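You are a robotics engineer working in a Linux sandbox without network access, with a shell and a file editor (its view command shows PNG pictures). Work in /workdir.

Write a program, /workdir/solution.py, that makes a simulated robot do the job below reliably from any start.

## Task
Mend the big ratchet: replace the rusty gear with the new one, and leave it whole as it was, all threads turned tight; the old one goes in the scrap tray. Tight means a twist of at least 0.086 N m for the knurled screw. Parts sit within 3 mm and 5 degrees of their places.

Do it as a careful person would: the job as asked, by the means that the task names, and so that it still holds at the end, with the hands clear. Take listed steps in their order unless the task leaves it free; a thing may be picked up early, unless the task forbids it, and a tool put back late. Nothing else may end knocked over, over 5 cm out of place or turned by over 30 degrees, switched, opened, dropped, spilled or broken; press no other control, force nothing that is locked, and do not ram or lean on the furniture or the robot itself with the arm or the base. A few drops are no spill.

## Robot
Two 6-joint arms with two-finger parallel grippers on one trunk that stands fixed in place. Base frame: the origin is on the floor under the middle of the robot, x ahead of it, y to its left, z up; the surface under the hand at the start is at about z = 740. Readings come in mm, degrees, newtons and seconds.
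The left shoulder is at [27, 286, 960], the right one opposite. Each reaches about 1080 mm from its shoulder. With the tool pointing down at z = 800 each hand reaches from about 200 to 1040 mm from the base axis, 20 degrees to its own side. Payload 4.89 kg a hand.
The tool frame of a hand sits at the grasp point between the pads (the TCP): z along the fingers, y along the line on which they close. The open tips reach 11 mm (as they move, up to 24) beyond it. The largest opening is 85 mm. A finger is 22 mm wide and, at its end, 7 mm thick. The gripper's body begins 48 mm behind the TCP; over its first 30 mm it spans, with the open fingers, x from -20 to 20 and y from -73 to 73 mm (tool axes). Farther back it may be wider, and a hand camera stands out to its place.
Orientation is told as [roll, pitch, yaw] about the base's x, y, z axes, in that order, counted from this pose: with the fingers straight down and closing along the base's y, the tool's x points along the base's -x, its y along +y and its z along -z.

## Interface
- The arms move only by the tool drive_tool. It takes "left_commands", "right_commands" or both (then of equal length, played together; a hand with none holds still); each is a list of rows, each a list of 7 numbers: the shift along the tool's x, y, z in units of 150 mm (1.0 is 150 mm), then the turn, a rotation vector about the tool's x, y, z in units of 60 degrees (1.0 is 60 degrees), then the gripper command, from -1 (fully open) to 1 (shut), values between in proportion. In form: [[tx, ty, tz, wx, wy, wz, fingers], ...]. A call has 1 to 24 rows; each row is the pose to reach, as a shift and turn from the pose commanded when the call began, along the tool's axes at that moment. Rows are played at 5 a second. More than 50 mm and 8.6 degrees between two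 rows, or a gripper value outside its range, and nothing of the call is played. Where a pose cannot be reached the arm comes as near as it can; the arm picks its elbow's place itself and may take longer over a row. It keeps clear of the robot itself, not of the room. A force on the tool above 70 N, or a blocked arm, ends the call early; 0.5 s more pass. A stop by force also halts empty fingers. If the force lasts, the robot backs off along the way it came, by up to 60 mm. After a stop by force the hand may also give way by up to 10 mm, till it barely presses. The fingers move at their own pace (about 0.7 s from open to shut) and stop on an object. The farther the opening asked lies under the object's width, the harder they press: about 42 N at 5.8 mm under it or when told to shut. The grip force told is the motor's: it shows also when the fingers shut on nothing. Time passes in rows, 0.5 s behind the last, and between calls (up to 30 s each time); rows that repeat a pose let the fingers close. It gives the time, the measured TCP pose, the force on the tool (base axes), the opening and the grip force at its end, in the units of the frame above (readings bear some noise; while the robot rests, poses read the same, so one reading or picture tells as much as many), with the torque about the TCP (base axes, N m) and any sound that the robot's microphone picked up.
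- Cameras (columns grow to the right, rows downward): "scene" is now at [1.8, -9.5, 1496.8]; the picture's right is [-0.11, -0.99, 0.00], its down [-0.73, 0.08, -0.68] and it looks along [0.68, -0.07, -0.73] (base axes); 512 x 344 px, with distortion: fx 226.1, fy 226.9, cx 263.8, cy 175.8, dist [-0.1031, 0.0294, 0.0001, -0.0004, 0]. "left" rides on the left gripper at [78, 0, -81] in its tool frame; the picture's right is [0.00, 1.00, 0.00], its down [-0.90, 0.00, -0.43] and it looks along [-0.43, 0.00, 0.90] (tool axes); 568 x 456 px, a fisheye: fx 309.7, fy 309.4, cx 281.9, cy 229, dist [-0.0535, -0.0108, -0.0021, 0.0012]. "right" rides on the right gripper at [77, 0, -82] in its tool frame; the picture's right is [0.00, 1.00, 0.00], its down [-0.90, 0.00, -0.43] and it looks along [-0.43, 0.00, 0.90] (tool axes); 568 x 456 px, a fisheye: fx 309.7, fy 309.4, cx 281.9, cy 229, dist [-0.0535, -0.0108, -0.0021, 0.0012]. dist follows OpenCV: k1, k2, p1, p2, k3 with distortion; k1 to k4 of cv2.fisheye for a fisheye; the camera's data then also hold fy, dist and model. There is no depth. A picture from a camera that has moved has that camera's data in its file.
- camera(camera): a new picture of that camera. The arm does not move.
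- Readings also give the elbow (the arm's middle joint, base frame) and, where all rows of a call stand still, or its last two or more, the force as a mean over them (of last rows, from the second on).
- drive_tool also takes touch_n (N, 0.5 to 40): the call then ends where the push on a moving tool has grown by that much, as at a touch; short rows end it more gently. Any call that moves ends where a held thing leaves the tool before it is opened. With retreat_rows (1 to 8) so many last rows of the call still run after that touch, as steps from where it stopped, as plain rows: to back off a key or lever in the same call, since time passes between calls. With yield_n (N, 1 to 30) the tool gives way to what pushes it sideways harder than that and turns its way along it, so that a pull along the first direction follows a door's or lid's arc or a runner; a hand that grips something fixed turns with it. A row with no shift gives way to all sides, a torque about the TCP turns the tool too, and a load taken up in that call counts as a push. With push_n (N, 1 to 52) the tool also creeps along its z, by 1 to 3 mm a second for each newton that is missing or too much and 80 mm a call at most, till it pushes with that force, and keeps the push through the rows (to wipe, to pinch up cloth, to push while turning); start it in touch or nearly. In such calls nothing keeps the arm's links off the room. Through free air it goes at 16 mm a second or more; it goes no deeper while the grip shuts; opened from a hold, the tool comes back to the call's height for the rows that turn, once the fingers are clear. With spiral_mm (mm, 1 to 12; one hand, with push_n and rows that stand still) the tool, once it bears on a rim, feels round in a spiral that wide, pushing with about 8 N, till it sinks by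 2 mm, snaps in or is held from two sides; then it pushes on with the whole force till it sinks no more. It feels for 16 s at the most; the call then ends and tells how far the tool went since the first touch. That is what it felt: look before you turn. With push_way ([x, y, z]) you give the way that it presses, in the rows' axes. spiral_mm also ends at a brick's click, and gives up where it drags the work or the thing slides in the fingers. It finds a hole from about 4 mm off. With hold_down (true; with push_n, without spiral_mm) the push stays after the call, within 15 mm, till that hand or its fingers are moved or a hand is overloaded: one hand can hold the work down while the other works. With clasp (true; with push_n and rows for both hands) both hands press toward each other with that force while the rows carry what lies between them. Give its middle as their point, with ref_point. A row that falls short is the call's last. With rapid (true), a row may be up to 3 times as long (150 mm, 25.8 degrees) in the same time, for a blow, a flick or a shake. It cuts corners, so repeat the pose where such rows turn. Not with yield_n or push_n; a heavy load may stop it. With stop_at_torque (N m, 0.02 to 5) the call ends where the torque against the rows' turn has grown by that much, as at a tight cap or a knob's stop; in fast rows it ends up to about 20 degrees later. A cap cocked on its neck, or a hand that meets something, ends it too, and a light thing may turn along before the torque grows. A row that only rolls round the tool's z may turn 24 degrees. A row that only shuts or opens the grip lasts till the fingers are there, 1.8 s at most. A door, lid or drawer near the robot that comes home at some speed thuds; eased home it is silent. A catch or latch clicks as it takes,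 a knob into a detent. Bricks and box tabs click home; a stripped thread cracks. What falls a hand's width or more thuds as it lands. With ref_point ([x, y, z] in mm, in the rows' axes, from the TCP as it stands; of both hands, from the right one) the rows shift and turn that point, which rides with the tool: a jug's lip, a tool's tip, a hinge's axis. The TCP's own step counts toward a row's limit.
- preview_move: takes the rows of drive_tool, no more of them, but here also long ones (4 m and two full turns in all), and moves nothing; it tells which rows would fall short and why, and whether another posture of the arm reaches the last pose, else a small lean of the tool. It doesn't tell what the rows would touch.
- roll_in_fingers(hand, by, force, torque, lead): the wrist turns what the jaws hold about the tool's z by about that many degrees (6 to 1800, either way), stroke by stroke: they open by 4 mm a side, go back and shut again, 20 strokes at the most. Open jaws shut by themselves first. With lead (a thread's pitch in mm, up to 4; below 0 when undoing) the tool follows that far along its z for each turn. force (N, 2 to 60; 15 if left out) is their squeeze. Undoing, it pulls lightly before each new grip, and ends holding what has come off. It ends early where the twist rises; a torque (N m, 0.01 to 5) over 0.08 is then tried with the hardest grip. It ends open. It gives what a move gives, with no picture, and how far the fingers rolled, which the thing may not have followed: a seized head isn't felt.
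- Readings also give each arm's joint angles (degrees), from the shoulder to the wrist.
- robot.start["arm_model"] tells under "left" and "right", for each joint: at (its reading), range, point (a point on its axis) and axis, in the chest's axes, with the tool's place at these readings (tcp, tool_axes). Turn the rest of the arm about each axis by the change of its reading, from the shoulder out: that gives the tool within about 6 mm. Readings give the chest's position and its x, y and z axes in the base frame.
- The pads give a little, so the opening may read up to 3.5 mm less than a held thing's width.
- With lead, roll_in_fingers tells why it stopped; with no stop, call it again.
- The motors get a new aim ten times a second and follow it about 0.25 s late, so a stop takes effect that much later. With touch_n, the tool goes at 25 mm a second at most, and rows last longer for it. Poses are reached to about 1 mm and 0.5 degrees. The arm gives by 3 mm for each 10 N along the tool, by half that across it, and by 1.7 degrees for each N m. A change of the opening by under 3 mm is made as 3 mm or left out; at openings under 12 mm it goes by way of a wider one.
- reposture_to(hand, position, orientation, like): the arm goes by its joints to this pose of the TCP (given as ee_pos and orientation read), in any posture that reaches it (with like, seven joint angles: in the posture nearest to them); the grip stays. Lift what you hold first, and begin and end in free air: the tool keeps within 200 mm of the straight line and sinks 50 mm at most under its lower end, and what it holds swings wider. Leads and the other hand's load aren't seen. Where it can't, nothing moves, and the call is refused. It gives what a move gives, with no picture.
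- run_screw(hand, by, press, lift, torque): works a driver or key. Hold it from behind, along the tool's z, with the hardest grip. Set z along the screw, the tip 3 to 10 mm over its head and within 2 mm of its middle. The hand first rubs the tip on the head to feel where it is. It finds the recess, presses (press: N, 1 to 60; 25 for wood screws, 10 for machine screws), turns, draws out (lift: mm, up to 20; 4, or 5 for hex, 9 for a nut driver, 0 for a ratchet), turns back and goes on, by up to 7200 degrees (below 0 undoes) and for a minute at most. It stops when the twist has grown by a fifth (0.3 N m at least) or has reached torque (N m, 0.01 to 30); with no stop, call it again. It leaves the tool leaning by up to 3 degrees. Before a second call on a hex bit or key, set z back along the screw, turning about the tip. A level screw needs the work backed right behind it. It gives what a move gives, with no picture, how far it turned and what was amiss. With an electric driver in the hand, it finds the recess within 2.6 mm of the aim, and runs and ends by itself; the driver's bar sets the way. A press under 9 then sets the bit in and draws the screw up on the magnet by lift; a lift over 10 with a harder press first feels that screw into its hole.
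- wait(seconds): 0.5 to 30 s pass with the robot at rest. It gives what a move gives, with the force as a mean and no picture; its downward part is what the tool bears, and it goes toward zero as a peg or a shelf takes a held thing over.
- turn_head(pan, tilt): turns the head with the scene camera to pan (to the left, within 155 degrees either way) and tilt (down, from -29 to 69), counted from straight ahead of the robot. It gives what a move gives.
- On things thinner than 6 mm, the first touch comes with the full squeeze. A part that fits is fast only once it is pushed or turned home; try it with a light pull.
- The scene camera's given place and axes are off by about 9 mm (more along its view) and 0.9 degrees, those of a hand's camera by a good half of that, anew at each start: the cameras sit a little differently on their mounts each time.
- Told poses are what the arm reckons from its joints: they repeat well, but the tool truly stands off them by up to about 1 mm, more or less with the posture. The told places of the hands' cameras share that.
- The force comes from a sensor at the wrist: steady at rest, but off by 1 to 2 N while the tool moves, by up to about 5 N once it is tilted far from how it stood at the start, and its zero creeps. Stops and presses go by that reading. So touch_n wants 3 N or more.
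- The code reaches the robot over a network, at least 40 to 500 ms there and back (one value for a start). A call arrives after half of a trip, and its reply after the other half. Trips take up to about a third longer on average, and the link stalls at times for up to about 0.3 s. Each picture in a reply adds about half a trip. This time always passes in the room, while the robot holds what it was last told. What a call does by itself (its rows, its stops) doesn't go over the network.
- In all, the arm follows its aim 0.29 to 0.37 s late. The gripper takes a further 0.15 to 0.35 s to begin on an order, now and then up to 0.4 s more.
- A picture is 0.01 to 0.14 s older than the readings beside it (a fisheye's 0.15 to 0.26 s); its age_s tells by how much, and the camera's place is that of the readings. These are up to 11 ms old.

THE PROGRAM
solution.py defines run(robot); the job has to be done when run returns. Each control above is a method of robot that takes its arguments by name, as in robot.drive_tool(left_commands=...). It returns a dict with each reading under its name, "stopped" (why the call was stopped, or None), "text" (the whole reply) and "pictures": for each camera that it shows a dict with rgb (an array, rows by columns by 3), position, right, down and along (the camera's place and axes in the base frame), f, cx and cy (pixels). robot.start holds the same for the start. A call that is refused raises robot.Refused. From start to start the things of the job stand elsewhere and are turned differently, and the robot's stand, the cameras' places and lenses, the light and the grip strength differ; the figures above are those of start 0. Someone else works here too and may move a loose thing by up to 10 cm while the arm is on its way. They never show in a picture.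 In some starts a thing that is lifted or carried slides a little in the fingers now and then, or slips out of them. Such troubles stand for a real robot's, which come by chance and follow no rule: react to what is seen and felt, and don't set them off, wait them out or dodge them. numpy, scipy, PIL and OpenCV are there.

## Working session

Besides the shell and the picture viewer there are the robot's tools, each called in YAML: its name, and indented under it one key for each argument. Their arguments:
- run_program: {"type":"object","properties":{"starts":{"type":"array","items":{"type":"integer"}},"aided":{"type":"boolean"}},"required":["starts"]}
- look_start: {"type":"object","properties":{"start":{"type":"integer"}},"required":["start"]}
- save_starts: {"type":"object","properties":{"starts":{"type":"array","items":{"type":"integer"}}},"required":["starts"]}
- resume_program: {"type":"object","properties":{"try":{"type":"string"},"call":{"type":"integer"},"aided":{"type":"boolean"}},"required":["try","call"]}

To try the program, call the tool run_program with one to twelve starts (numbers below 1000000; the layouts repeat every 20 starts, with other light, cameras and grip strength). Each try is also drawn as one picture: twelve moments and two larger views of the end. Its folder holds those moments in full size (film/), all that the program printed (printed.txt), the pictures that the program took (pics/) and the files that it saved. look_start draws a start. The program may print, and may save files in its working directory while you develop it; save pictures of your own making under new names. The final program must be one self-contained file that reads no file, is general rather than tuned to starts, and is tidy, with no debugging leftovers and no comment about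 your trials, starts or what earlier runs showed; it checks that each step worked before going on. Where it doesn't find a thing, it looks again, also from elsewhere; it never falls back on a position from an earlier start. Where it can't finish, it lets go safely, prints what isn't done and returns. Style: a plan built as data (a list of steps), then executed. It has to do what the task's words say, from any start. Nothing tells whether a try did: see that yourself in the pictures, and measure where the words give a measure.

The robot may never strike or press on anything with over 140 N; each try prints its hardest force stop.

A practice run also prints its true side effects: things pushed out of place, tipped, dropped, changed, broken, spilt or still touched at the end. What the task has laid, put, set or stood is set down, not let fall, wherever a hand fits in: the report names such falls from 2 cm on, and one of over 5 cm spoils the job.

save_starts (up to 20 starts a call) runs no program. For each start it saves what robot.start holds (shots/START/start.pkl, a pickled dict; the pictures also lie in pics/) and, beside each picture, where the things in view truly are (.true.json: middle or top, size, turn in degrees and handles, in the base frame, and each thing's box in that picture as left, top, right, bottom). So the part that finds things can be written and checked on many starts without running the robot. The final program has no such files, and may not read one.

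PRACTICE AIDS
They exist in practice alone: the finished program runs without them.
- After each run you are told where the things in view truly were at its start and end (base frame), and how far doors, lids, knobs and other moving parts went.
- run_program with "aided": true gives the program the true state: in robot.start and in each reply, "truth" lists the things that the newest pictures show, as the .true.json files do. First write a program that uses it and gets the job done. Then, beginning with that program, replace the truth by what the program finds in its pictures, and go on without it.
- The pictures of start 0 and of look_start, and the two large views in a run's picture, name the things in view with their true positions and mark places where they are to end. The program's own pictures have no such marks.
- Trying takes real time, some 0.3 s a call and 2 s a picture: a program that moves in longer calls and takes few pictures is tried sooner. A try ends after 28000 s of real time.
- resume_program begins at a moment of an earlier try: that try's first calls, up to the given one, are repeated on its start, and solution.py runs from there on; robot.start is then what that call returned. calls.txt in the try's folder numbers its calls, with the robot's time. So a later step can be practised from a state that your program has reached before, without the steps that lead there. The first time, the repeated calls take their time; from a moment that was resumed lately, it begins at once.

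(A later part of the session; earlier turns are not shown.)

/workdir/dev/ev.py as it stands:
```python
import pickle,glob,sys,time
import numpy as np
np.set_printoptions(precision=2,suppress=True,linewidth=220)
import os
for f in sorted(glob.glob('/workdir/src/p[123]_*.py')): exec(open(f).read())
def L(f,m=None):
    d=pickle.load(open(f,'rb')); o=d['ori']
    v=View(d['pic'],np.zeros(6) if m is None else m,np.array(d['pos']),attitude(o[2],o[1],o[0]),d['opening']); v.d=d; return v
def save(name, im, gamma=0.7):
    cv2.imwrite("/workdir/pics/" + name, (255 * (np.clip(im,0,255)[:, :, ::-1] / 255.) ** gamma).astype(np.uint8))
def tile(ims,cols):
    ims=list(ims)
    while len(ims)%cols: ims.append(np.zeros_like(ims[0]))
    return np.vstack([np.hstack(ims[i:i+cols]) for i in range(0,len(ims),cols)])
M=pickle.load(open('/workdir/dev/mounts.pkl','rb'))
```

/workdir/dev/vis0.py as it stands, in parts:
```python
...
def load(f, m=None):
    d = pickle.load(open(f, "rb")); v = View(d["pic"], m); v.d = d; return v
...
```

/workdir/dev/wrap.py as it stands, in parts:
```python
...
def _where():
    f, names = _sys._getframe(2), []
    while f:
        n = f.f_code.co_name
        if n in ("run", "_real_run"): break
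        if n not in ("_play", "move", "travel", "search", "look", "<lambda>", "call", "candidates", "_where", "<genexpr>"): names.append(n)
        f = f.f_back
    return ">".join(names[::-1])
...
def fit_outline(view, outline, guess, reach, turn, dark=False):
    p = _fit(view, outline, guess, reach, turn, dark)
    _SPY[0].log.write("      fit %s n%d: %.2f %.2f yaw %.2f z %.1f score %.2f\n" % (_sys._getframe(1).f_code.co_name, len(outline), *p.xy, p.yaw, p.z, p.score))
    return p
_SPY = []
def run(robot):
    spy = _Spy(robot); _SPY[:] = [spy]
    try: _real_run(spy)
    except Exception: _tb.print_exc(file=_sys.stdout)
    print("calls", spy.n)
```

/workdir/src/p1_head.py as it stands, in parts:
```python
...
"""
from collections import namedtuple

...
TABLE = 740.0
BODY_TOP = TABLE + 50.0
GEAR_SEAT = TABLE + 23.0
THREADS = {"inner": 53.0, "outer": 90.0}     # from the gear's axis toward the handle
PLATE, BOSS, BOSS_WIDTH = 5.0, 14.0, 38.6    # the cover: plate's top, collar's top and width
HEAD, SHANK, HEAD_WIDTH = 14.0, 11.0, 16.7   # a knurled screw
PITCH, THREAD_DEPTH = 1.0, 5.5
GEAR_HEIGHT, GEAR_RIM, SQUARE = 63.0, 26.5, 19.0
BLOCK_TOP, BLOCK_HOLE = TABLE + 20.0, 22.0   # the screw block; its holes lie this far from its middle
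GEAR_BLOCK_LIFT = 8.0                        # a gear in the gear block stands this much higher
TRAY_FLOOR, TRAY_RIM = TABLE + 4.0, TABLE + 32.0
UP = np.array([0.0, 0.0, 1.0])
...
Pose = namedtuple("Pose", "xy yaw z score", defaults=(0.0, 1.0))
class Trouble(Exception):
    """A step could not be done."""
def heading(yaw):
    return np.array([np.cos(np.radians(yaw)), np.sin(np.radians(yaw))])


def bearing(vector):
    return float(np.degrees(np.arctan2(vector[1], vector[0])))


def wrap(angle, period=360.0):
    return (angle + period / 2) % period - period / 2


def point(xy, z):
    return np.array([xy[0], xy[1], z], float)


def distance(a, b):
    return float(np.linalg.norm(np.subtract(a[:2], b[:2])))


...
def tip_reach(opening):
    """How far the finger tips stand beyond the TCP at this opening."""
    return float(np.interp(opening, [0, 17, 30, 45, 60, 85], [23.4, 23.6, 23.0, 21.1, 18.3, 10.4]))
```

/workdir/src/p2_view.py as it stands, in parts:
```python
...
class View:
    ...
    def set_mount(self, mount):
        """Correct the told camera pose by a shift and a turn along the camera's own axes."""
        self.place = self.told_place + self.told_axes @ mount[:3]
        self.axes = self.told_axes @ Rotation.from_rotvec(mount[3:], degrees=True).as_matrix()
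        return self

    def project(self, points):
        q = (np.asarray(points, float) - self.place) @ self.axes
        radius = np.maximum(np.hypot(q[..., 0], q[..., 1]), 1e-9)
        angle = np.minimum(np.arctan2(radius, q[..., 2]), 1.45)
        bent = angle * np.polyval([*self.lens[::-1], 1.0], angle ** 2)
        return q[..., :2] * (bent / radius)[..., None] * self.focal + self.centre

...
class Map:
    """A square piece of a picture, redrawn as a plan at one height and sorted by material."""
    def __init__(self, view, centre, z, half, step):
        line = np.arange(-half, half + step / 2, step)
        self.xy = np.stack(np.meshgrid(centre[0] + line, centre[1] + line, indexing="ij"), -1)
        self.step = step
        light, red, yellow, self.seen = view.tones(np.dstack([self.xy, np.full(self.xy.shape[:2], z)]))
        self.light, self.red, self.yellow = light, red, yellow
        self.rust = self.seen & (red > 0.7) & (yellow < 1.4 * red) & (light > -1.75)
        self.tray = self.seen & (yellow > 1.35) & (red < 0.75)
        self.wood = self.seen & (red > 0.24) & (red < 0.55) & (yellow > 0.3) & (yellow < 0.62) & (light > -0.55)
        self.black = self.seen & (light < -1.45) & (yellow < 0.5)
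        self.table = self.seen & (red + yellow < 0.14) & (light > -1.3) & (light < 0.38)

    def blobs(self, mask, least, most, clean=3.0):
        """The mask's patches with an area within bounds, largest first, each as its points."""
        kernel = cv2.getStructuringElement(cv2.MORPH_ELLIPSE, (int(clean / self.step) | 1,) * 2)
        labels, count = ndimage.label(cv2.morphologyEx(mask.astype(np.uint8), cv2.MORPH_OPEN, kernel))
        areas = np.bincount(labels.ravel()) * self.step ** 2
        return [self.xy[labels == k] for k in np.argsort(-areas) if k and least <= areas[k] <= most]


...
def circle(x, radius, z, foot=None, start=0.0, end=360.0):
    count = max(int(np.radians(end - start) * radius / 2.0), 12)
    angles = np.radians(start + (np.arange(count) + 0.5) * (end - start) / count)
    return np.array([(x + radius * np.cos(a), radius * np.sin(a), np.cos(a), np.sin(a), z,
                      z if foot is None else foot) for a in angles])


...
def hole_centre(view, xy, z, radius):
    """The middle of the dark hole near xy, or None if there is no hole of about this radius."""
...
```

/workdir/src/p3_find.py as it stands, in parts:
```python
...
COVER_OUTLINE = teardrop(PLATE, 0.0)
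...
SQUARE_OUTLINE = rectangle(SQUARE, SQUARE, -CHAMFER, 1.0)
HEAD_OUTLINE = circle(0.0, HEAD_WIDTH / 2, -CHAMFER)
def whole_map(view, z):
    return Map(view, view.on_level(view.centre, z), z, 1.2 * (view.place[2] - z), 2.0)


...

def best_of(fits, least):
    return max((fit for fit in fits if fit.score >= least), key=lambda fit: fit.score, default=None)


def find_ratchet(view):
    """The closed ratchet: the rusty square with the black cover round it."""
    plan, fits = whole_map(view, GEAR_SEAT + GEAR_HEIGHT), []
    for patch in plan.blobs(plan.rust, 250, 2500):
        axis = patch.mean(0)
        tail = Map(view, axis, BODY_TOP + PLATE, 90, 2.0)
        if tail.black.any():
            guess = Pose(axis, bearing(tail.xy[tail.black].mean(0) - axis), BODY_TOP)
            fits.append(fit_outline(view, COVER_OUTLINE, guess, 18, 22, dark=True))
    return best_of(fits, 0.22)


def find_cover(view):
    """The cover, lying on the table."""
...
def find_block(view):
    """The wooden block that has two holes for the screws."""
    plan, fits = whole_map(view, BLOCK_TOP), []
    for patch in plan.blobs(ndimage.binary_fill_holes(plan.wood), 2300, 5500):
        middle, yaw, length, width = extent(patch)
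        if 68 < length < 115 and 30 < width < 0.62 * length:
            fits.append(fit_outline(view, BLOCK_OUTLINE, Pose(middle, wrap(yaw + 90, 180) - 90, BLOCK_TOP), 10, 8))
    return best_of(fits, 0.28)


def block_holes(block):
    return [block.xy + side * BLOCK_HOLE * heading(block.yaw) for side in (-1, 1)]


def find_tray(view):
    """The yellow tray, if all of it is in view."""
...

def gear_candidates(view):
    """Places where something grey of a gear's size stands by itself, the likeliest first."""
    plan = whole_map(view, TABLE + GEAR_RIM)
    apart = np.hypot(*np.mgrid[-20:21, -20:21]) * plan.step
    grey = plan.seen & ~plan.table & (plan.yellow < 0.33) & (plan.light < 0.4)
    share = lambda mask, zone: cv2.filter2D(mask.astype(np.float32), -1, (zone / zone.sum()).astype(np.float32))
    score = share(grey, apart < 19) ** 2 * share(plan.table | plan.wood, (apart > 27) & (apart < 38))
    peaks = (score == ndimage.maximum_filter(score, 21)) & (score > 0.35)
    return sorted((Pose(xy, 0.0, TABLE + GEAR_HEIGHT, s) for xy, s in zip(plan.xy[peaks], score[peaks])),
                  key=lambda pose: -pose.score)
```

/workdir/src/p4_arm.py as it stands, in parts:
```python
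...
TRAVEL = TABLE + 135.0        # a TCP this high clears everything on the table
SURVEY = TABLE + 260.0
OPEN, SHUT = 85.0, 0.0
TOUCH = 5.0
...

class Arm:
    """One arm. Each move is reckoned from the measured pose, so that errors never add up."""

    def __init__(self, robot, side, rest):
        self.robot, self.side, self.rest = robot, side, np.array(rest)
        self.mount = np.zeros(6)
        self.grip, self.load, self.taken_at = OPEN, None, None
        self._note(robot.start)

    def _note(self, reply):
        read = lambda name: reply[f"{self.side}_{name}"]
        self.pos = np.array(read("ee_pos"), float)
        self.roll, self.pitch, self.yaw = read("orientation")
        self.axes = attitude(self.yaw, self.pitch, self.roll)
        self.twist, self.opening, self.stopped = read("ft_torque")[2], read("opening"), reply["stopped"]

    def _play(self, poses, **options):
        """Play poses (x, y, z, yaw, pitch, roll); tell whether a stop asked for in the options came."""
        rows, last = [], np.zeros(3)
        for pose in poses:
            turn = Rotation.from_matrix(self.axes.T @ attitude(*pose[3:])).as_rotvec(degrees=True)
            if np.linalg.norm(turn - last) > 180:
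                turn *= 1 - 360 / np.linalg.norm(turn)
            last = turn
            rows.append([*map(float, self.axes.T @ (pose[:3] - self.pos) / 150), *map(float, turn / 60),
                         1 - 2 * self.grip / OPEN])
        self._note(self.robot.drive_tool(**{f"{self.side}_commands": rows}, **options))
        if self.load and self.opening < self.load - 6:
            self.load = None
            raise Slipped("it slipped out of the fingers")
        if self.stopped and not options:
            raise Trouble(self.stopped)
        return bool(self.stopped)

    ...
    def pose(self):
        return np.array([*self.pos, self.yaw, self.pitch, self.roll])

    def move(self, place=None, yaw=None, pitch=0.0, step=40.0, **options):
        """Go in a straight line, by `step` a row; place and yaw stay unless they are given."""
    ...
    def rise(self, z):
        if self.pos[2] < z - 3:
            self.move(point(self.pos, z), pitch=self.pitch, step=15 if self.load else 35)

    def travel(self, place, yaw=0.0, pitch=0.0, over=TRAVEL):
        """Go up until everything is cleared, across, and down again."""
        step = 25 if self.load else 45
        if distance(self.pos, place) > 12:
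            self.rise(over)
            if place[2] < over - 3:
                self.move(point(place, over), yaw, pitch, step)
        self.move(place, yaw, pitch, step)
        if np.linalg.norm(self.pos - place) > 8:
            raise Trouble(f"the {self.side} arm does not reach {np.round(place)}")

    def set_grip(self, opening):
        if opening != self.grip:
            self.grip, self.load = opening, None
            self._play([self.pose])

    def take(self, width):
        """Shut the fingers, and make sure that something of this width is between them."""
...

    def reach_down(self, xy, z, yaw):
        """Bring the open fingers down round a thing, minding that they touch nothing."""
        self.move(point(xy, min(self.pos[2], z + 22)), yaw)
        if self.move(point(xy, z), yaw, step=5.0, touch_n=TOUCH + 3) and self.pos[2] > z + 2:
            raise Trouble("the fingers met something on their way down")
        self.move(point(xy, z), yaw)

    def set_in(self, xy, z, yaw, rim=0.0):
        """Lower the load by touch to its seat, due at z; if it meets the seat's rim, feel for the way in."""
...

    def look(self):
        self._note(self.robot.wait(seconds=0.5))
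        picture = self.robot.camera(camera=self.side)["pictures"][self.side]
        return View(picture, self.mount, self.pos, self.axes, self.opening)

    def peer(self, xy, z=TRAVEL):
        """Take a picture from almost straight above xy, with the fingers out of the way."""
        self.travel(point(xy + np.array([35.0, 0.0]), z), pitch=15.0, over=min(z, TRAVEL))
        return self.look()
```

View /workdir/pics/m.png

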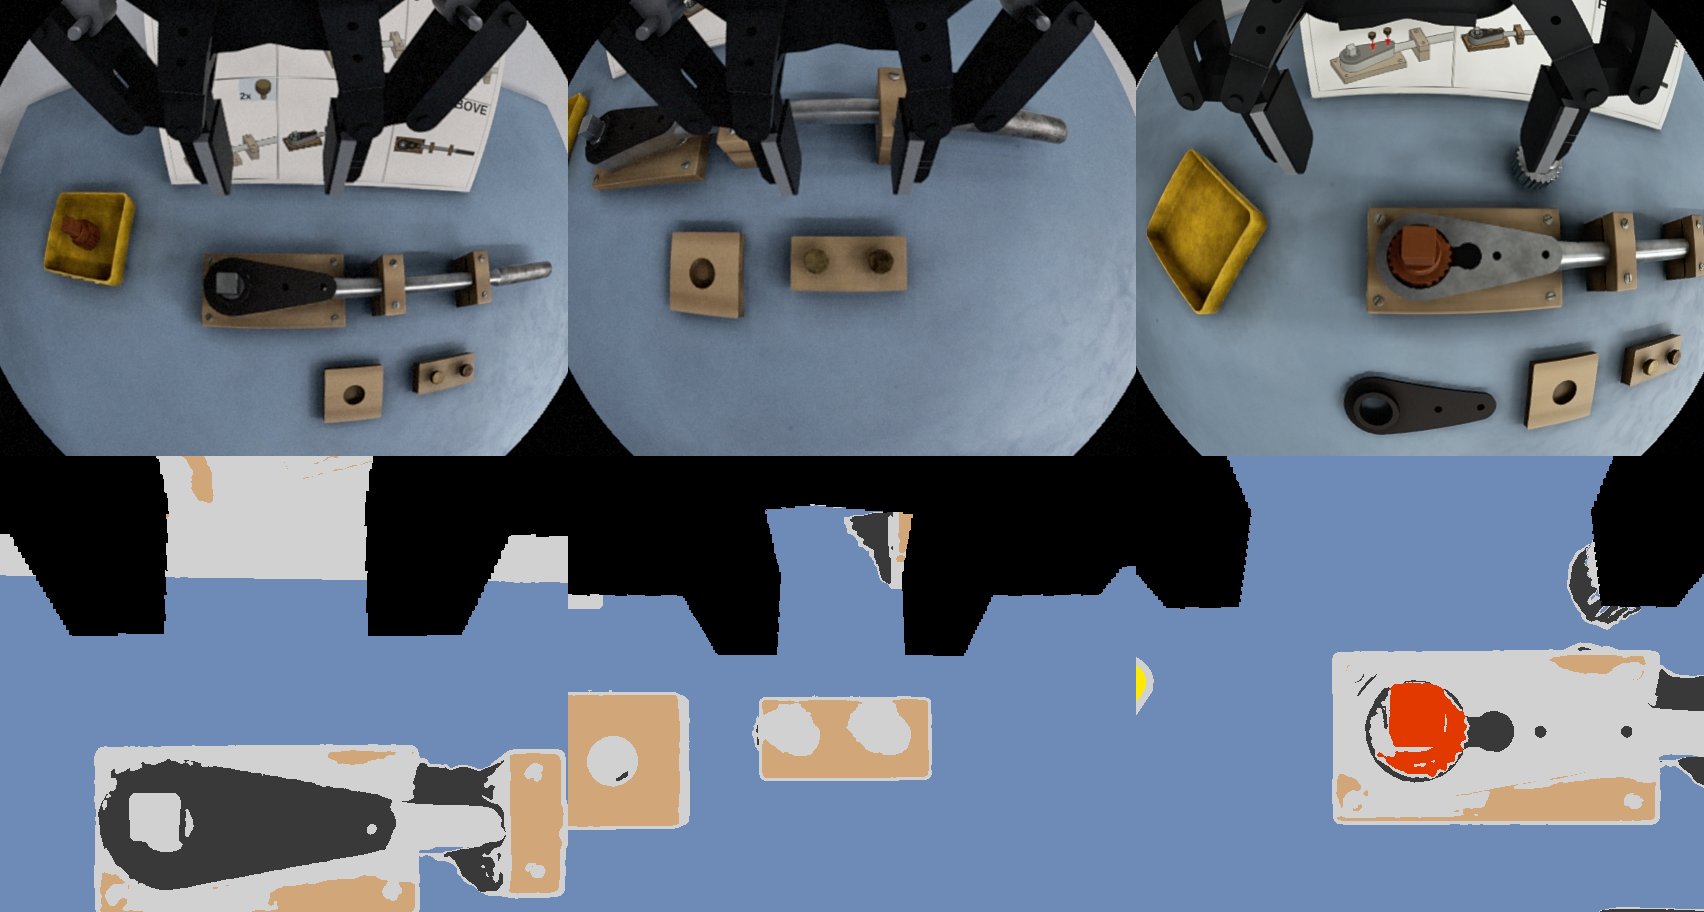

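```bash
cd /workdir; python3 - <<'E'
s=open('/workdir/src/p2_view.py').read()
s=s.replace('''        self.wood = self.seen & (red > 0.24) & (red < 0.55) & (yellow > 0.3) & (yellow < 0.62) & (light > -0.55)
''','''        self.warm = self.seen & (red > 0.23) & (yellow > 0.29) & (yellow < 1.3) & ~self.rust     # wood or brass
''')
open('/workdir/src/p2_view.py','w').write(s)
s=open('/workdir/src/p3_find.py').read()
s=s.replace("ndimage.binary_fill_holes(plan.wood), 2300, 5500)","ndimage.binary_fill_holes(plan.warm), 2300, 6500, clean=7)")
s=s.replace("if 68 < length < 115 and 30 < width < 0.62 * length:","if 68 < length < 120 and 30 < width < 0.7 * length:")
s=s.replace("share(plan.table | plan.wood,","share(plan.table | plan.warm,")
s=s.replace('''def find_ratchet(view):
    """The closed ratchet: the rusty square with the black cover round it."""
    plan, fits = whole_map(view, GEAR_SEAT + GEAR_HEIGHT), []
    for patch in plan.blobs(plan.rust, 250, 2500):
        axis = patch.mean(0)
        tail = Map(view, axis, BODY_TOP + PLATE, 90, 2.0)
        if tail.black.any():
            guess = Pose(axis, bearing(tail.xy[tail.black].mean(0) - axis), BODY_TOP)
''','''def rust_spots(view):
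    plan = whole_map(view, BODY_TOP + 15)
    return [Pose(patch.mean(0), 0.0) for patch in plan.blobs(plan.rust, 200, 4000)]


def find_ratchet(view):
    """The closed ratchet: the rusty square with the black cover round it."""
    fits = []
    for spot in rust_spots(view):
        tail = Map(view, spot.xy, BODY_TOP + PLATE, 90, 2.0)
        if tail.black.any():
            guess = Pose(spot.xy, bearing(tail.xy[tail.black].mean(0) - spot.xy), BODY_TOP)
''')
s=s.replace('''def gear_candidates(view):''','''def gear_spots(view):''')
s=s.replace('''(score > 0.35)
    return sorted((Pose(xy, 0.0, TABLE + GEAR_HEIGHT, s) for xy, s in zip(plan.xy[peaks], score[peaks])),
                  key=lambda pose: -pose.score)''','''(score > 0.6)
    return [Pose(xy, 0.0) for xy in plan.xy[peaks][np.argsort(-score[peaks])]]


def find_head(view, xy, z):
    """A screw's head near xy whose top is at about this height."""
    head = best_of([fit_outline(view, HEAD_OUTLINE, Pose(xy, 0.0, z), 3.0, 0.0)], 0.33)
    return head if head and Map(view, head.xy, z, 4, 1.0).warm.mean() > 0.6 else None


def sight_slope(view, fit):
    """How far the line of sight to a fitted thing goes sideways for each mm of height."""
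    return (view.place[:2] - fit.xy) / (view.place[2] - fit.z)


def cross_sights(first_view, first, view, outline, levels, reach, dark=False):
    """Fit an outline, already fitted in one picture, in a second one too: that tells its height."""
    second = fit_outline(view, outline, first, reach, 6.0, dark)
    parting = sight_slope(first_view, first) - sight_slope(view, second)
    z = first.z + (second.xy - first.xy) @ parting / (parting @ parting)
    z = next((level for level in levels if abs(level - z) < 3), z)
    guess = Pose(second.xy + (z - first.z) * sight_slope(view, second), second.yaw, z)
    return fit_outline(view, outline, guess, 1.8, 3.0, dark)''')
s=s.replace('''def best_of(fits, least):
    return max((fit for fit in fits if fit.score >= least)''','''def best_of(fits, least):
    return max((fit for fit in fits if fit and fit.score >= least)''')
open('/workdir/src/p3_find.py','w').write(s)
s=open('/workdir/src/p4_arm.py').read()
s=s.replace("pitch=15.0, over=min(z, TRAVEL))","pitch=15.0)")
s=s.replace('''    def reach_down(self, xy, z, yaw):
        """Bring the open fingers down round a thing, minding that they touch nothing."""
        self.move(point(xy, min(self.pos[2], z + 22)), yaw)
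        if self.move(point(xy, z), yaw, step=5.0, touch_n=TOUCH + 3) and self.pos[2] > z + 2:
            raise Trouble("the fingers met something on their way down")
        self.move(point(xy, z), yaw)
''','''    def reach_down(self, xy, z, yaw, early=3.0):
        """Bring the open fingers down round a thing; they may touch down only so much early."""
        self.move(point(xy, min(self.pos[2], z + 25)), yaw)
        if self.move(point(xy, z), yaw, step=5.0, touch_n=TOUCH + 3):
            if self.pos[2] > z + early:
                raise Trouble("the fingers met something on their way down")
            z = self.pos[2] + 1
        self.move(point(xy, z), yaw)
''')
s=s.replace('''    def look(self):''','''    def let_go(self):
        """Put back whatever is still held, and lift the open hand clear."""
        if self.load and np.linalg.norm(self.pos - self.taken_at[:3]) > 8:
            x, y, z, yaw, _, _ = self.taken_at
            with contextlib.suppress(Trouble):
                self.travel(point((x, y), z + 40), yaw, over=TRAVEL + 20)
                self.set_in((x, y), z, yaw, rim=21.0)
        if self.grip == SHUT:
            self.set_grip(min(self.opening + 12, OPEN))
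        self.rise(TRAVEL)

    def look(self):''')
open('/workdir/src/p4_arm.py','w').write(s)
s=open('/workdir/src/p1_head.py').read()
s=s.replace("from collections import","import contextlib\nfrom collections import")
open('/workdir/src/p1_head.py','w').write(s)
E
cat > src/p5_job.py <<'E'


# ---------------------------------------------------------------------------- looking for things

LOOKOUTS = [(590, 60), (690, 10), (690, 240), (500, 250), (500, -130), (690, -170)]   # y toward the arm's own side
SEATED_GEAR_TOP = GEAR_SEAT + GEAR_HEIGHT
GEAR_TOPS = (TABLE + GEAR_HEIGHT, TABLE + GEAR_BLOCK_LIFT + GEAR_HEIGHT, SEATED_GEAR_TOP)
HEAD_TOP = BODY_TOP + PLATE + HEAD


class Job:
    """The two arms, and where things were last seen."""

    def __init__(self, robot):
        self.left = Arm(robot, "left", (520.0, 430.0, SURVEY))
        self.right = Arm(robot, "right", (520.0, -430.0, SURVEY))
        self.ratchet = self.block = self.tray = None
        self.cover, self.old_gear, self.new_gear = [], [], []

    def thread(self, name):
        return self.ratchet.xy + THREADS[name] * heading(self.ratchet.yaw)

    def parking_hole(self, name):
        return block_holes(self.block)[name == "inner"]

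    @property
    def yaw(self):
        """The hand's yaw at which the fingers close along the ratchet."""
        return wrap(self.ratchet.yaw + 90, 180)


def search(arm, name, spots, inspect, hints=()):
    """Find a thing: first at the hinted places, then at those spotted from one lookout after another."""
    def places():
        yield from hints
        for x, y in LOOKOUTS:
            arm.travel(point((x, y * np.sign(arm.rest[1])), SURVEY), pitch=8.0)
            yield from spots(arm.look())

    for place in filter(None, places()):
        with contextlib.suppress(OutOfReach):
            found = inspect(place)
            if found:
                return found
    raise Trouble(f"{name} is nowhere to be seen")


def look_at_block(job):
    """Find the screw block; give the picture that shows it."""
    def inspect(spot):
        view = job.right.peer(spot.xy)
        block = find_block(view)
        if block and distance(block.xy, spot.xy) > 25:
            view = job.right.peer(block.xy)
            block = find_block(view)
        return block and (block, view)

    job.block, view = search(job.right, "the screw block", lambda view: [find_block(view)], inspect, [job.block])
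    return view


def look_at_tray(job):
    """Find the scrap tray; give the picture that shows it."""
    def inspect(spot):
        view = job.left.peer(spot.xy, TRAVEL + 65)
        tray = find_tray(view)
        if tray and distance(tray.xy, spot.xy) > 25:
            view = job.left.peer(tray.xy, TRAVEL + 65)
            tray = find_tray(view)
        return tray and (tray, view)

    job.tray, view = search(job.left, "the scrap tray", lambda view: [find_tray(view)], inspect, [job.tray])
    return view


def inspect_gear(arm, spot, spots):
    """Measure the square of a gear that stands at about this spot."""
    view = arm.peer(spot.xy, TRAVEL + 10)
    spot = min(spots(view) or [spot], key=lambda near: distance(near.xy, spot.xy)) if spots else spot
    fits = [fit_outline(view, SQUARE_OUTLINE, Pose(spot.xy, 0.0, z), 9.0, 45.0) for z in GEAR_TOPS]
    first = best_of(fits, 0.3)
    if not first:
        return None
    arm.set_grip(GEAR_GAP + 5)
    arm.move(point(first.xy, first.z + 45), wrap(first.yaw, 90))
    gear = cross_sights(view, first, arm.look(), SQUARE_OUTLINE, GEAR_TOPS, 12.0)
    return gear if gear.score > 0.33 and GEAR_TOPS[0] - 12 < gear.z < BODY_TOP + GEAR_HEIGHT + 8 else None


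def inspect_cover(arm, spot):
    """Measure the cover, which lies at about this spot, on the table or on the ratchet."""
    view = arm.peer(spot.xy + THREADS["inner"] * heading(spot.yaw))
    first = best_of([find_cover(view), fit_outline(view, COVER_OUTLINE, spot, 10.0, 20.0, dark=True)], 0.33)
    if not first:
        return None
    arm.travel(point(first.xy + THREADS["inner"] * heading(first.yaw), first.z + 70), wrap(first.yaw + 90, 180),
               over=max(first.z + 70, TRAVEL - 20))
    return best_of([cross_sights(view, first, arm.look(), COVER_OUTLINE, (TABLE, BODY_TOP), 6.0, dark=True)], 0.33)


def free_spot(job, behind, ahead, aside):
    """The nearest bare place in front of the ratchet that has this much room, along the ratchet and across."""
    job.right.travel(point(job.ratchet.xy + (-150, -30), SURVEY), pitch=8.0)
    plan = whole_map(job.right.look(), TABLE)
    offsets = np.moveaxis(np.mgrid[-90:91, -90:91], 0, -1) * plan.step
    along, across = offsets @ heading(job.ratchet.yaw), offsets @ heading(job.ratchet.yaw + 90)
    room = (along > -behind) & (along < ahead) & (np.abs(across) < aside)
    bare = ndimage.binary_closing(plan.table, iterations=2)
    free = cv2.erode(bare.astype(np.uint8), room.astype(np.uint8), borderValue=0) > 0
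    spots = plan.xy[free & (plan.xy[..., 0] < job.ratchet.xy[0]) & (plan.xy[..., 0] > 330)]
    if not len(spots):
        raise Trouble("there is no bare place on the table")
    return spots[np.linalg.norm(spots - job.ratchet.xy, axis=1).argmin()]
E
cat > src/p7_steps.py <<'E'


# ---------------------------------------------------------------------------- the steps

STROKE = (-120.0, 162.0)      # the yaws between which the wrist turns a screw
STROKE_LEAD = PITCH * (STROKE[1] - STROKE[0]) / 360
SCREW_GRIP, GEAR_GRIP, COVER_GRIP = 12.3, 5.0, 27.8   # the TCP above a head, a square, the cover's underside
SCREW_GAP, GEAR_GAP, COVER_GAP = 28.0, 40.0, 56.0     # openings to take them and to let them go
TIGHT = 0.086


def make_room(job):
    job.left.travel(job.left.rest)


def find_the_ratchet(job):
    job.ratchet = search(job.right, "the ratchet", rust_spots,
                         lambda spot: find_ratchet(job.right.peer(spot.xy, TRAVEL + 35)))


def calibrate_right_camera(job):
    """Work out how the camera sits on its hand, from five sights of the screw block's holes."""
    look_at_block(job)
    arm, block, sights = job.right, job.block, []

    def misfit(x):
        holes = [point(xy, BLOCK_TOP) for xy in block_holes(Pose(x[6:8], x[8]))]
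        return np.concatenate([((view.set_mount(x[:6]).project(holes) - pixels) / 0.3).ravel()
                               for view, pixels in sights] + [x[:3] / 5.0, x[3:6] / 0.5])

    for ahead, height, yaw, pitch in ((50, 85, 0, 25), (0, 140, 0, 0), (0, 90, -90, 0), (0, 90, 90, 0), (0, 60, 0, 0)):
        arm.travel(point(block.xy + (ahead, 0), BLOCK_TOP + height), yaw, pitch, over=BLOCK_TOP + 85)
        view = arm.look()
        seen = find_block(view)
        holes = [hole_centre(view, xy, BLOCK_TOP, 3.8) for xy in block_holes(seen)] if seen else [None]
        if any(hole is None for hole in holes) or distance(seen.xy, block.xy) > 25:
            raise Trouble("the screw block's holes are not to be seen")
        holes.sort(key=lambda xy: xy @ heading(block.yaw))
        sights.append((view, view.project([point(xy, BLOCK_TOP) for xy in holes])))
    fit = optimize.least_squares(misfit, [*np.zeros(6), *block.xy, block.yaw])
    if np.abs(fit.fun).max() > 8:
        raise Trouble("the sights of the screw block do not agree")
    arm.mount, job.block = fit.x[:6], Pose(fit.x[6:8], fit.x[8], BLOCK_TOP)


def measure_ratchet(job):
    """Take the ratchet's place from its cover and its two screws together."""
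    arm = job.right
    cover = inspect_cover(arm, job.ratchet)
    if not cover or cover.z != BODY_TOP:
        raise Trouble("the cover's outline is unclear")
    view, axes = arm.look(), [cover.xy]
    for along in THREADS.values():
        head = find_head(view, cover.xy + along * heading(cover.yaw), HEAD_TOP)
        axes += [head.xy - along * heading(cover.yaw)] if head else []
    job.ratchet = cover._replace(xy=np.mean(axes, axis=0))
    job.cover, job.old_gear = [job.ratchet], [job.ratchet]


def head_on_ratchet(job, name):
    job.right.set_grip(max(job.right.grip, SCREW_GAP))
    return find_head(job.right.peer(job.thread(name)), job.thread(name), HEAD_TOP + 2)


def head_in_block(job, name):
    view = look_at_block(job)
    return find_head(view, job.parking_hole(name), BLOCK_TOP + HEAD)


def reach_for_screw(arm, xy, z, yaw):
    arm.set_grip(SCREW_GAP)
    arm.travel(point(xy, z + 30), np.clip(yaw, -20, 20))
    arm.move(point(xy, z + 30), yaw)
    arm.reach_down(xy, z, yaw)


def regrip_screw(arm, xy, z, yaw):
    """Let go of the head, bring the wrist round to this yaw and take the head again."""
    arm.set_grip(SCREW_GAP)
    arm.move(point(xy, z), yaw)
    arm.move(point(xy, z), yaw)
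    arm.take(HEAD_WIDTH)


def holds_fast(arm):
    """Pull lightly at the held screw: does its thread hold it?"""
    start = arm.pos
    held = arm.move(start + 5 * UP, step=1.0, touch_n=TOUCH)
    if held:
        arm.move(start, step=2.0)
    return held


def park_screw(job, name):
    """Stand the held screw in its hole of the screw block."""
    arm = job.right
    arm.move(arm.pos + 16 * UP, step=4.0)
    look_at_block(job)
    z = BLOCK_TOP + tip_reach(HEAD_WIDTH)
    arm.move(point(job.parking_hole(name), z + 35), job.yaw, step=25.0)
    arm.set_in(job.parking_hole(name), z + 1, job.yaw, rim=SHANK)
    arm.set_grip(SCREW_GAP)


def take_out_screw(job, name):
    arm, xy, z = job.right, job.thread(name), HEAD_TOP + SCREW_GRIP
    if head_on_ratchet(job, name):
        reach_for_screw(arm, xy, z, STROKE[0])
        for stroke in range(1, 16):
            regrip_screw(arm, xy, z, STROKE[0])
            arm.move(arm.pos + STROKE_LEAD * UP, STROKE[1])
            if stroke * STROKE_LEAD > THREAD_DEPTH - 0.5 and not holds_fast(arm):
                break
        else:
            raise Trouble("the screw does not come out")
        park_screw(job, name)
    elif not head_in_block(job, name):
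        rescue_screw(job, name)
    if not head_in_block(job, name):
        raise Trouble("the screw is not in the block")


def start_screw(job, name):
    """Bring a screw from the block to its thread, and turn it until the thread holds it."""
    arm, xy, z = job.right, job.thread(name), HEAD_TOP + THREAD_DEPTH + SCREW_GRIP
    head = head_in_block(job, name)
    if not head and head_on_ratchet(job, name):
        reach_for_screw(arm, xy, z, STROKE[1])
    else:
        if not head:
            rescue_screw(job, name)
            head = head_in_block(job, name)
        if not head:
            raise Trouble("the screw is not in the block")
        reach_for_screw(arm, head.xy, head.z + SCREW_GRIP, job.yaw)
        arm.take(HEAD_WIDTH)
        arm.move(arm.pos + 20 * UP, step=4.0)
        arm.travel(point(xy, z + 30), job.yaw)
        arm.move(point(xy, z + 30), STROKE[1])
        arm.set_in(xy, z + 0.5, STROKE[1], rim=PLATE + 1)
        arm.move(None, STROKE[0], push_n=4.0)
    for _ in range(2):
        regrip_screw(arm, xy, z - 2, STROKE[1])
        arm.move(None, STROKE[0], push_n=4.0)
        if holds_fast(arm):
            arm.set_grip(SCREW_GAP)
            return
        arm.set_in(xy, z - 2, STROKE[0], rim=PLATE + 1)
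    park_screw(job, name)
    raise Trouble("the thread does not take the screw")


def tighten_screw(job, name):
    """Run a started screw down to its seat, then turn on until the pads slip, and read the twist."""
    arm, xy, z = job.right, job.thread(name), HEAD_TOP + SCREW_GRIP
    if distance(arm.pos, xy) > 5 or arm.pos[2] > z + 10:
        reach_for_screw(arm, xy, z + 1, STROKE[1])
    for _ in range(12):
        regrip_screw(arm, xy, z + 1, STROKE[1])
        if not arm.move(arm.pos - STROKE_LEAD * UP, STROKE[0], stop_at_torque=0.08):
            continue
        regrip_screw(arm, xy, z, max(arm.yaw, 0.0))
        idle, twists = arm.twist, []
        for turn in (16, 8, 8, 8, 8, 8, 8):
            arm.move(None, arm.yaw - turn)
            twists.append(arm.twist - idle)
        if max(twists) >= TIGHT:
            arm.set_grip(SCREW_GAP)
            return
    raise Trouble("the screw does not come tight")


def take_cover(job):
    arm = job.right
    cover = search(arm, "the cover", lambda view: [find_cover(view)], lambda spot: inspect_cover(arm, spot), job.cover)
    job.cover, yaw = [cover], wrap(cover.yaw + 90, 180)
    arm.set_grip(COVER_GAP)
    arm.move(point(cover.xy, arm.pos[2]), yaw)
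    arm.reach_down(cover.xy, cover.z + COVER_GRIP, yaw, early=10.0)
    arm.take(BOSS_WIDTH)
    arm.move(arm.pos + 40 * UP, step=5.0)


def lay_cover(job, place, rim):
    """Carry the held cover to this place, lay it down and give its pose as it then lies."""
    arm, z = job.right, place.z + COVER_GRIP
    job.cover.append(place)
    arm.travel(point(place.xy, z + rim + 32), job.yaw)
    arm.set_in(place.xy, z, job.yaw, rim)
    arm.set_grip(COVER_GAP)
    job.cover = [place]
    return inspect_cover(arm, place)


def take_off_cover(job):
    place = Pose(free_spot(job, 80, 130, 58), job.ratchet.yaw, TABLE)
    take_cover(job)
    cover = lay_cover(job, place, 0.0)
    if not cover or cover.z > TABLE + 25:
        raise Trouble("the cover does not lie on the table")


def put_on_cover(job):
    take_cover(job)
    cover = lay_cover(job, job.ratchet, 12.0)
    if not cover or cover.z != BODY_TOP or distance(cover.xy, job.ratchet.xy) > 2.0 \
            or distance(cover.xy + THREADS["outer"] * heading(cover.yaw), job.thread("outer")) > 2.0:
        raise Trouble("the cover does not sit right")


def take_gear(arm, gear):
    yaw = wrap(gear.yaw, 90)
    arm.set_grip(GEAR_GAP)
    arm.travel(point(gear.xy, gear.z + GEAR_GRIP + 30), yaw)
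    arm.reach_down(gear.xy, gear.z + GEAR_GRIP, yaw)
    arm.take(SQUARE)
    arm.move(arm.pos + 35 * UP, step=5.0)
    arm.rise(TRAVEL + 20)


def calibrate_left_camera(job):
    """Shift the camera's told place so that it sees the rusty gear where the right camera did."""
    job.right.travel(job.right.rest)
    arm = job.left
    gear = inspect_gear(arm, job.ratchet, rust_spots)
    error = gear and point(gear.xy, gear.z) - point(job.ratchet.xy, SEATED_GEAR_TOP)
    if not gear or np.linalg.norm(error) > 20:
        raise Trouble("the rusty gear's square is unclear")
    arm.mount = arm.mount - np.append(error @ arm.look().told_axes, np.zeros(3))


def lies_in_tray(job):
    view = look_at_tray(job)
    return any(distance(spot.xy, job.tray.xy) < 55 for spot in rust_spots(view))


def scrap_old_gear(job):
    arm, z = job.left, TRAY_FLOOR + GEAR_HEIGHT + GEAR_GRIP
    if not lies_in_tray(job):
        gear = search(arm, "the rusty gear", rust_spots, lambda spot: inspect_gear(arm, spot, rust_spots), job.old_gear)
        job.old_gear = [gear]
        take_gear(arm, gear)
        look_at_tray(job)
        arm.travel(point(job.tray.xy, z + 40))
        arm.set_in(job.tray.xy, z, 0.0)
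        arm.set_grip(GEAR_GAP)
        if not lies_in_tray(job):
            raise Trouble("the rusty gear is not in the tray")
    arm.travel(arm.rest)


def fit_new_gear(job):
    arm, z = job.right, SEATED_GEAR_TOP + GEAR_GRIP
    gear = search(arm, "the new gear", gear_spots, lambda spot: inspect_gear(arm, spot, gear_spots), job.new_gear)
    job.new_gear = [gear, job.ratchet]
    take_gear(arm, gear)
    arm.travel(point(job.ratchet.xy, z + 45), job.yaw, over=TRAVEL + 20)
    arm.set_in(job.ratchet.xy, z, job.yaw, rim=21.0)
    arm.set_grip(GEAR_GAP)
    job.new_gear = [job.ratchet]
    gear = inspect_gear(arm, job.ratchet, None)
    if not gear or gear.z != SEATED_GEAR_TOP or distance(gear.xy, job.ratchet.xy) > 2.5 \
            or abs(wrap(gear.yaw - job.ratchet.yaw, 90)) > 4:
        raise Trouble("the new gear does not sit right")


def check_ratchet(job):
    arm = job.right
    view = arm.peer(job.thread("inner"))
    if not all(find_head(view, job.thread(name), HEAD_TOP) for name in THREADS):
        raise Trouble("a screw is missing")
    arm.travel(arm.rest)


PLAN = [
    ("make room for the right arm", make_room),
    ("find the ratchet", find_the_ratchet),
    ("calibrate the right camera", calibrate_right_camera),
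    ("measure the ratchet", measure_ratchet),
    ("take out the outer screw", take_out_screw, "outer"),
    ("take out the inner screw", take_out_screw, "inner"),
    ("take off the cover", take_off_cover),
    ("calibrate the left camera", calibrate_left_camera),
    ("put the rusty gear in the scrap tray", scrap_old_gear),
    ("fit the new gear", fit_new_gear),
    ("put on the cover", put_on_cover),
    ("start the inner screw", start_screw, "inner"),
    ("start the outer screw", start_screw, "outer"),
    ("tighten the outer screw", tighten_screw, "outer"),
    ("tighten the inner screw", tighten_screw, "inner"),
    ("look the ratchet over", check_ratchet),
]
ATTEMPTS = 5


def attempt(job, title, action, *details):
    """Try a step until it works; between tries, nothing stays in the hands."""
    for _ in range(ATTEMPTS):
        try:
            action(job, *details)
            return True
        except Trouble as trouble:
            print(f"Trying to {title}: {trouble}")
            for arm in (job.left, job.right):
                with contextlib.suppress(Trouble):
                    arm.let_go()
    return False


def run(robot):
    job = Job(robot)
    for done, step in enumerate(PLAN):
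        if not attempt(job, *step):
            print("Not done: " + "; ".join(title for title, *_ in PLAN[done:]))
            return
    print("The ratchet is mended, and the rusty gear is in the scrap tray.")
E
cat > src/p6_rescue.py <<'E'


def rescue_screw(job, name):
    raise Trouble("the screw has fallen")
E
python3 - <<'E'
s=open('/workdir/src/p4_arm.py').read()
s=s.replace('''class Arm:''','''class OutOfReach(Trouble):
    """The arm does not get to where it was sent."""


class Arm:''').replace('raise Trouble(f"the {self.side} arm does not reach','raise OutOfReach(f"the {self.side} arm does not reach')
s=s.replace('''        self._note(self.robot.drive_tool(**{f"{self.side}_commands": rows}, **options))
''','''        try:
            self._note(self.robot.drive_tool(**{f"{self.side}_commands": rows}, **options))
        except self.robot.Refused as refusal:
            raise Trouble(f"a move was refused: {refusal}") from refusal
''')
open('/workdir/src/p4_arm.py','w').write(s)
s=open('/workdir/dev/wrap.py').read()
s=s.replace('"search", "look",','"search", "look", "attempt", "places", "inspect",').replace('''_SPY = []''','''_SPY = []
_print = print
def print(*a, **k):
    _print(*a, **k)
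    if _SPY and not k: _SPY[0].log.write("!!! " + " ".join(map(str, a)) + "\\n")''')
s=s.replace('_sys._getframe(1).f_code.co_name','_sys._getframe(1).f_code.co_name')
open('/workdir/dev/wrap.py','w').write(s)
E
cd dev; cat > t12.py <<'E'
from ev import *
def LL(f): return L(f,pickle.load(open(f,'rb'))['mount'])
for f in sorted(glob.glob('../runs/017_start25/v*.pkl'))[-8:]:
    v=LL(f); b=find_block(v); print(f[-8:],b and (b.xy,round(b.yaw,1),round(b.score,2)), b and [(h and (h.xy,round(h.score,2))) for h in [find_head(v,xy,774) for xy in block_holes(b)]])
bad=0
for d in sorted(glob.glob('../runs/012_start*')):
    out=[]
    for n in ['survey']+['cal%d'%k for k in range(5)]:
        v=L(f'{d}/{n}.pkl'); b=find_block(v); out.append(b and round(distance(b.xy,v.d['known']['screw block']['centre']),1))
    m=M[d[-2:]]; v=L(f'{d}/new0.pkl',m); w=L(f'{d}/newnear.pkl',m); g=v.d['known']['new gear']; t=time.time()
    sp=gear_spots(v); fits=[fit_outline(v,SQUARE_OUTLINE,Pose(sp[0].xy,0.,z),9,45) for z in (803,811,826)]; f=best_of(fits,0.)
    r=cross_sights(v,f,w,SQUARE_OUTLINE,(),12.)
    v=L(f'{d}/rat0.pkl',m); w=L(f'{d}/rat1.pkl',m); G=np.array(v.d['known']['rusty gear']['centre'][:2])
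    f2=fit_outline(v,COVER_OUTLINE,Pose(G+[3,3],-85,790),10,20,dark=True); r2=cross_sights(v,f2,w,COVER_OUTLINE,(),6.,True)
    print(d[-2:],out,'gear',np.array([x.score for x in fits]),np.array([*(r.xy-g['centre'][:2]),r.z-803,wrap(r.yaw-g['yaw'],90),r.score]),'cov',np.array([f2.score,*(r2.xy-G),r2.z-790,r2.score]),[round(h.score,2) if h else None for h in [find_head(v,G+[0,-k],811) for k in (53,90)]],round(time.time()-t,1))
E
python3 t12.py
```

```text
v255.pkl (array([ 515.5, -240.2]), -89.8, 0.65) [(array([ 515.78, -219.33]), 0.41), (array([ 516.19, -262.05]), 0.52)]
v258.pkl (array([ 516.64, -240.51]), -89.8, 0.53) [(array([ 517.08, -219.79]), 0.38), (array([ 517.71, -263.11]), 0.48)]
v261.pkl (array([ 515.5 , -239.91]), -89.8, 0.64) [(array([ 515.78, -218.73]), 0.41), (array([ 516.26, -261.91]), 0.53)]
v264.pkl (array([ 516.15, -239.98]), -89.2, 0.49) [(array([ 516.67, -218.96]), 0.38), (array([ 517.27, -262.66]), 0.46)]
v267.pkl None None
v270.pkl (array([ 515.38, -240.91]), -89.8, 0.55) [(array([ 515.54, -220.26]), 0.38), (array([ 517.39, -263.06]), 0.47)]
v273.pkl None None
v276.pkl (array([ 514.94, -239.92]), -89.9, 0.51) [None, (array([ 514.75, -262.45]), 0.49)]
20 [3.8, 5.2, 5.4, 4.8, 5.4, 5.5] gear [0.33 0.35 0.37] [-4.01 -0.18  7.55 -2.07  0.46] cov [ 0.53  0.23 -0.19 -0.1   0.49] [0.45, 0.58] 0.5
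21 [7.8, 4.3, 4.7, 4.3, 4.3, 4.2] gear [0.44 0.43 0.38] [-0.63 -0.21  0.44  1.34  0.61] cov [ 0.54 -0.09  0.44 -0.07  0.5 ] [0.49, 0.6] 0.5
22 [9.4, 6.5, 6.3, 5.7, 5.3, 5.0] gear [0.45 0.49 0.45] [ 1.25  0.65 -3.45  0.64  0.53] cov [ 0.59 -0.49  0.66 -1.42  0.52] [0.52, 0.65] 0.5
23 [3.7, 3.8, 1.7, 2.6, 2.0, 3.9] gear [0.34 0.37 0.4 ] [-2.95 -0.29  5.76  2.25  0.51] cov [ 0.59  1.14 -0.16 -0.32  0.55] [0.51, 0.63] 0.5
25 [6.9, 3.6, 5.7, 5.9, 7.8, 2.5] gear [0.42 0.44 0.43] [-0.3  -0.05  0.36  0.59  0.64] cov [ 0.57  0.17 -0.38 -0.28  0.54] [0.47, 0.64] 0.5
26 [3.6, 3.8, 3.9, 3.5, 3.5, 3.5] gear [0.43 0.44 0.41] [-2.13  1.37  4.25 -0.2   0.57] cov [0.59 0.17 0.43 0.32 0.54] [0.48, 0.62] 0.5
27 [5.7, 3.4, 4.5, 4.1, 2.3, 3.0] gear [0.37 0.39 0.41] [ 4.08 -0.49 -7.99 -1.07  0.46] cov [ 0.63  0.66 -0.85 -0.78  0.54] [0.5, 0.64] 0.5
28 [1.1, 6.0, 6.7, 7.1, 6.6, 7.3] gear [0.4  0.4  0.43] [ 3.12 -2.53 -6.35 -2.7   0.52] cov [ 0.56  0.2  -0.56 -0.48  0.53] [0.48, 0.64] 0.5
29 [6.0, 6.0, 5.3, 4.8, 6.3, 5.4] gear [0.47 0.48 0.46] [-0.01  0.26  0.05 -0.13  0.53] cov [ 0.6   1.69  0.16 -1.68  0.52] [0.51, 0.63] 0.5
30 [6.8, 6.9, 5.7, 6.4, 6.2, 5.8] gear [0.44 0.45 0.4 ] [-1.46 -0.74  0.6  -0.06  0.57] cov [ 0.55 -0.34  0.04 -0.45  0.52] [0.5, 0.64] 0.5
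31 [4.3, 4.4, 4.4, 3.3, 2.0, 3.1] gear [0.43 0.44 0.43] [ 0.43  0.36  0.54 -0.24  0.61] cov [ 0.61 -0.81  0.63 -0.16  0.57] [0.5, 0.66] 0.5
32 [5.6, 2.7, 1.6, 3.1, 2.2, 2.2] gear [0.43 0.46 0.44] [ 0.37 -0.33  0.22  1.21  0.56] cov [ 0.56 -0.1  -0.77  1.69  0.42] [0.51, 0.64] 0.5
```

```bash
cd /workdir/dev; cat > t13.py <<'E'
from ev import *
ims=[[],[]]
for s in ['20','23','26','27','28','22']:
    for i,n in enumerate(('new0','newnear')):
        v=L(f'../runs/012_start{s}/{n}.pkl',M[s]); g=v.d['known']['new gear']; c=np.array(g['centre'][:2])
        uv=v.project(point(c,775)); k=(3.5,2.6)[i]; h=int(150/k); x0,y0=int(uv[0])-h,int(uv[1])-h
        im=cv2.resize(v.rgb[y0:y0+2*h,x0:x0+2*h],(300,300),interpolation=cv2.INTER_CUBIC).copy(); k=150/h
        for r,zz in ((21,766.5),(13.5,782)):
            o=circle(0,r,0); P=v.project(np.c_[o[:,:2]+c,np.full(len(o),zz)])
            for p in P[::2]: cv2.circle(im,(int((p[0]-x0+.5)*k),int((p[1]-y0+.5)*k)),1,(0,255,0),-1)
        ims[i].append(im[::-1,::-1])
save('m.png',tile(ims[0]+ims[1],6),0.55)
E
python3 t13.py
```

```text
(no output)
```

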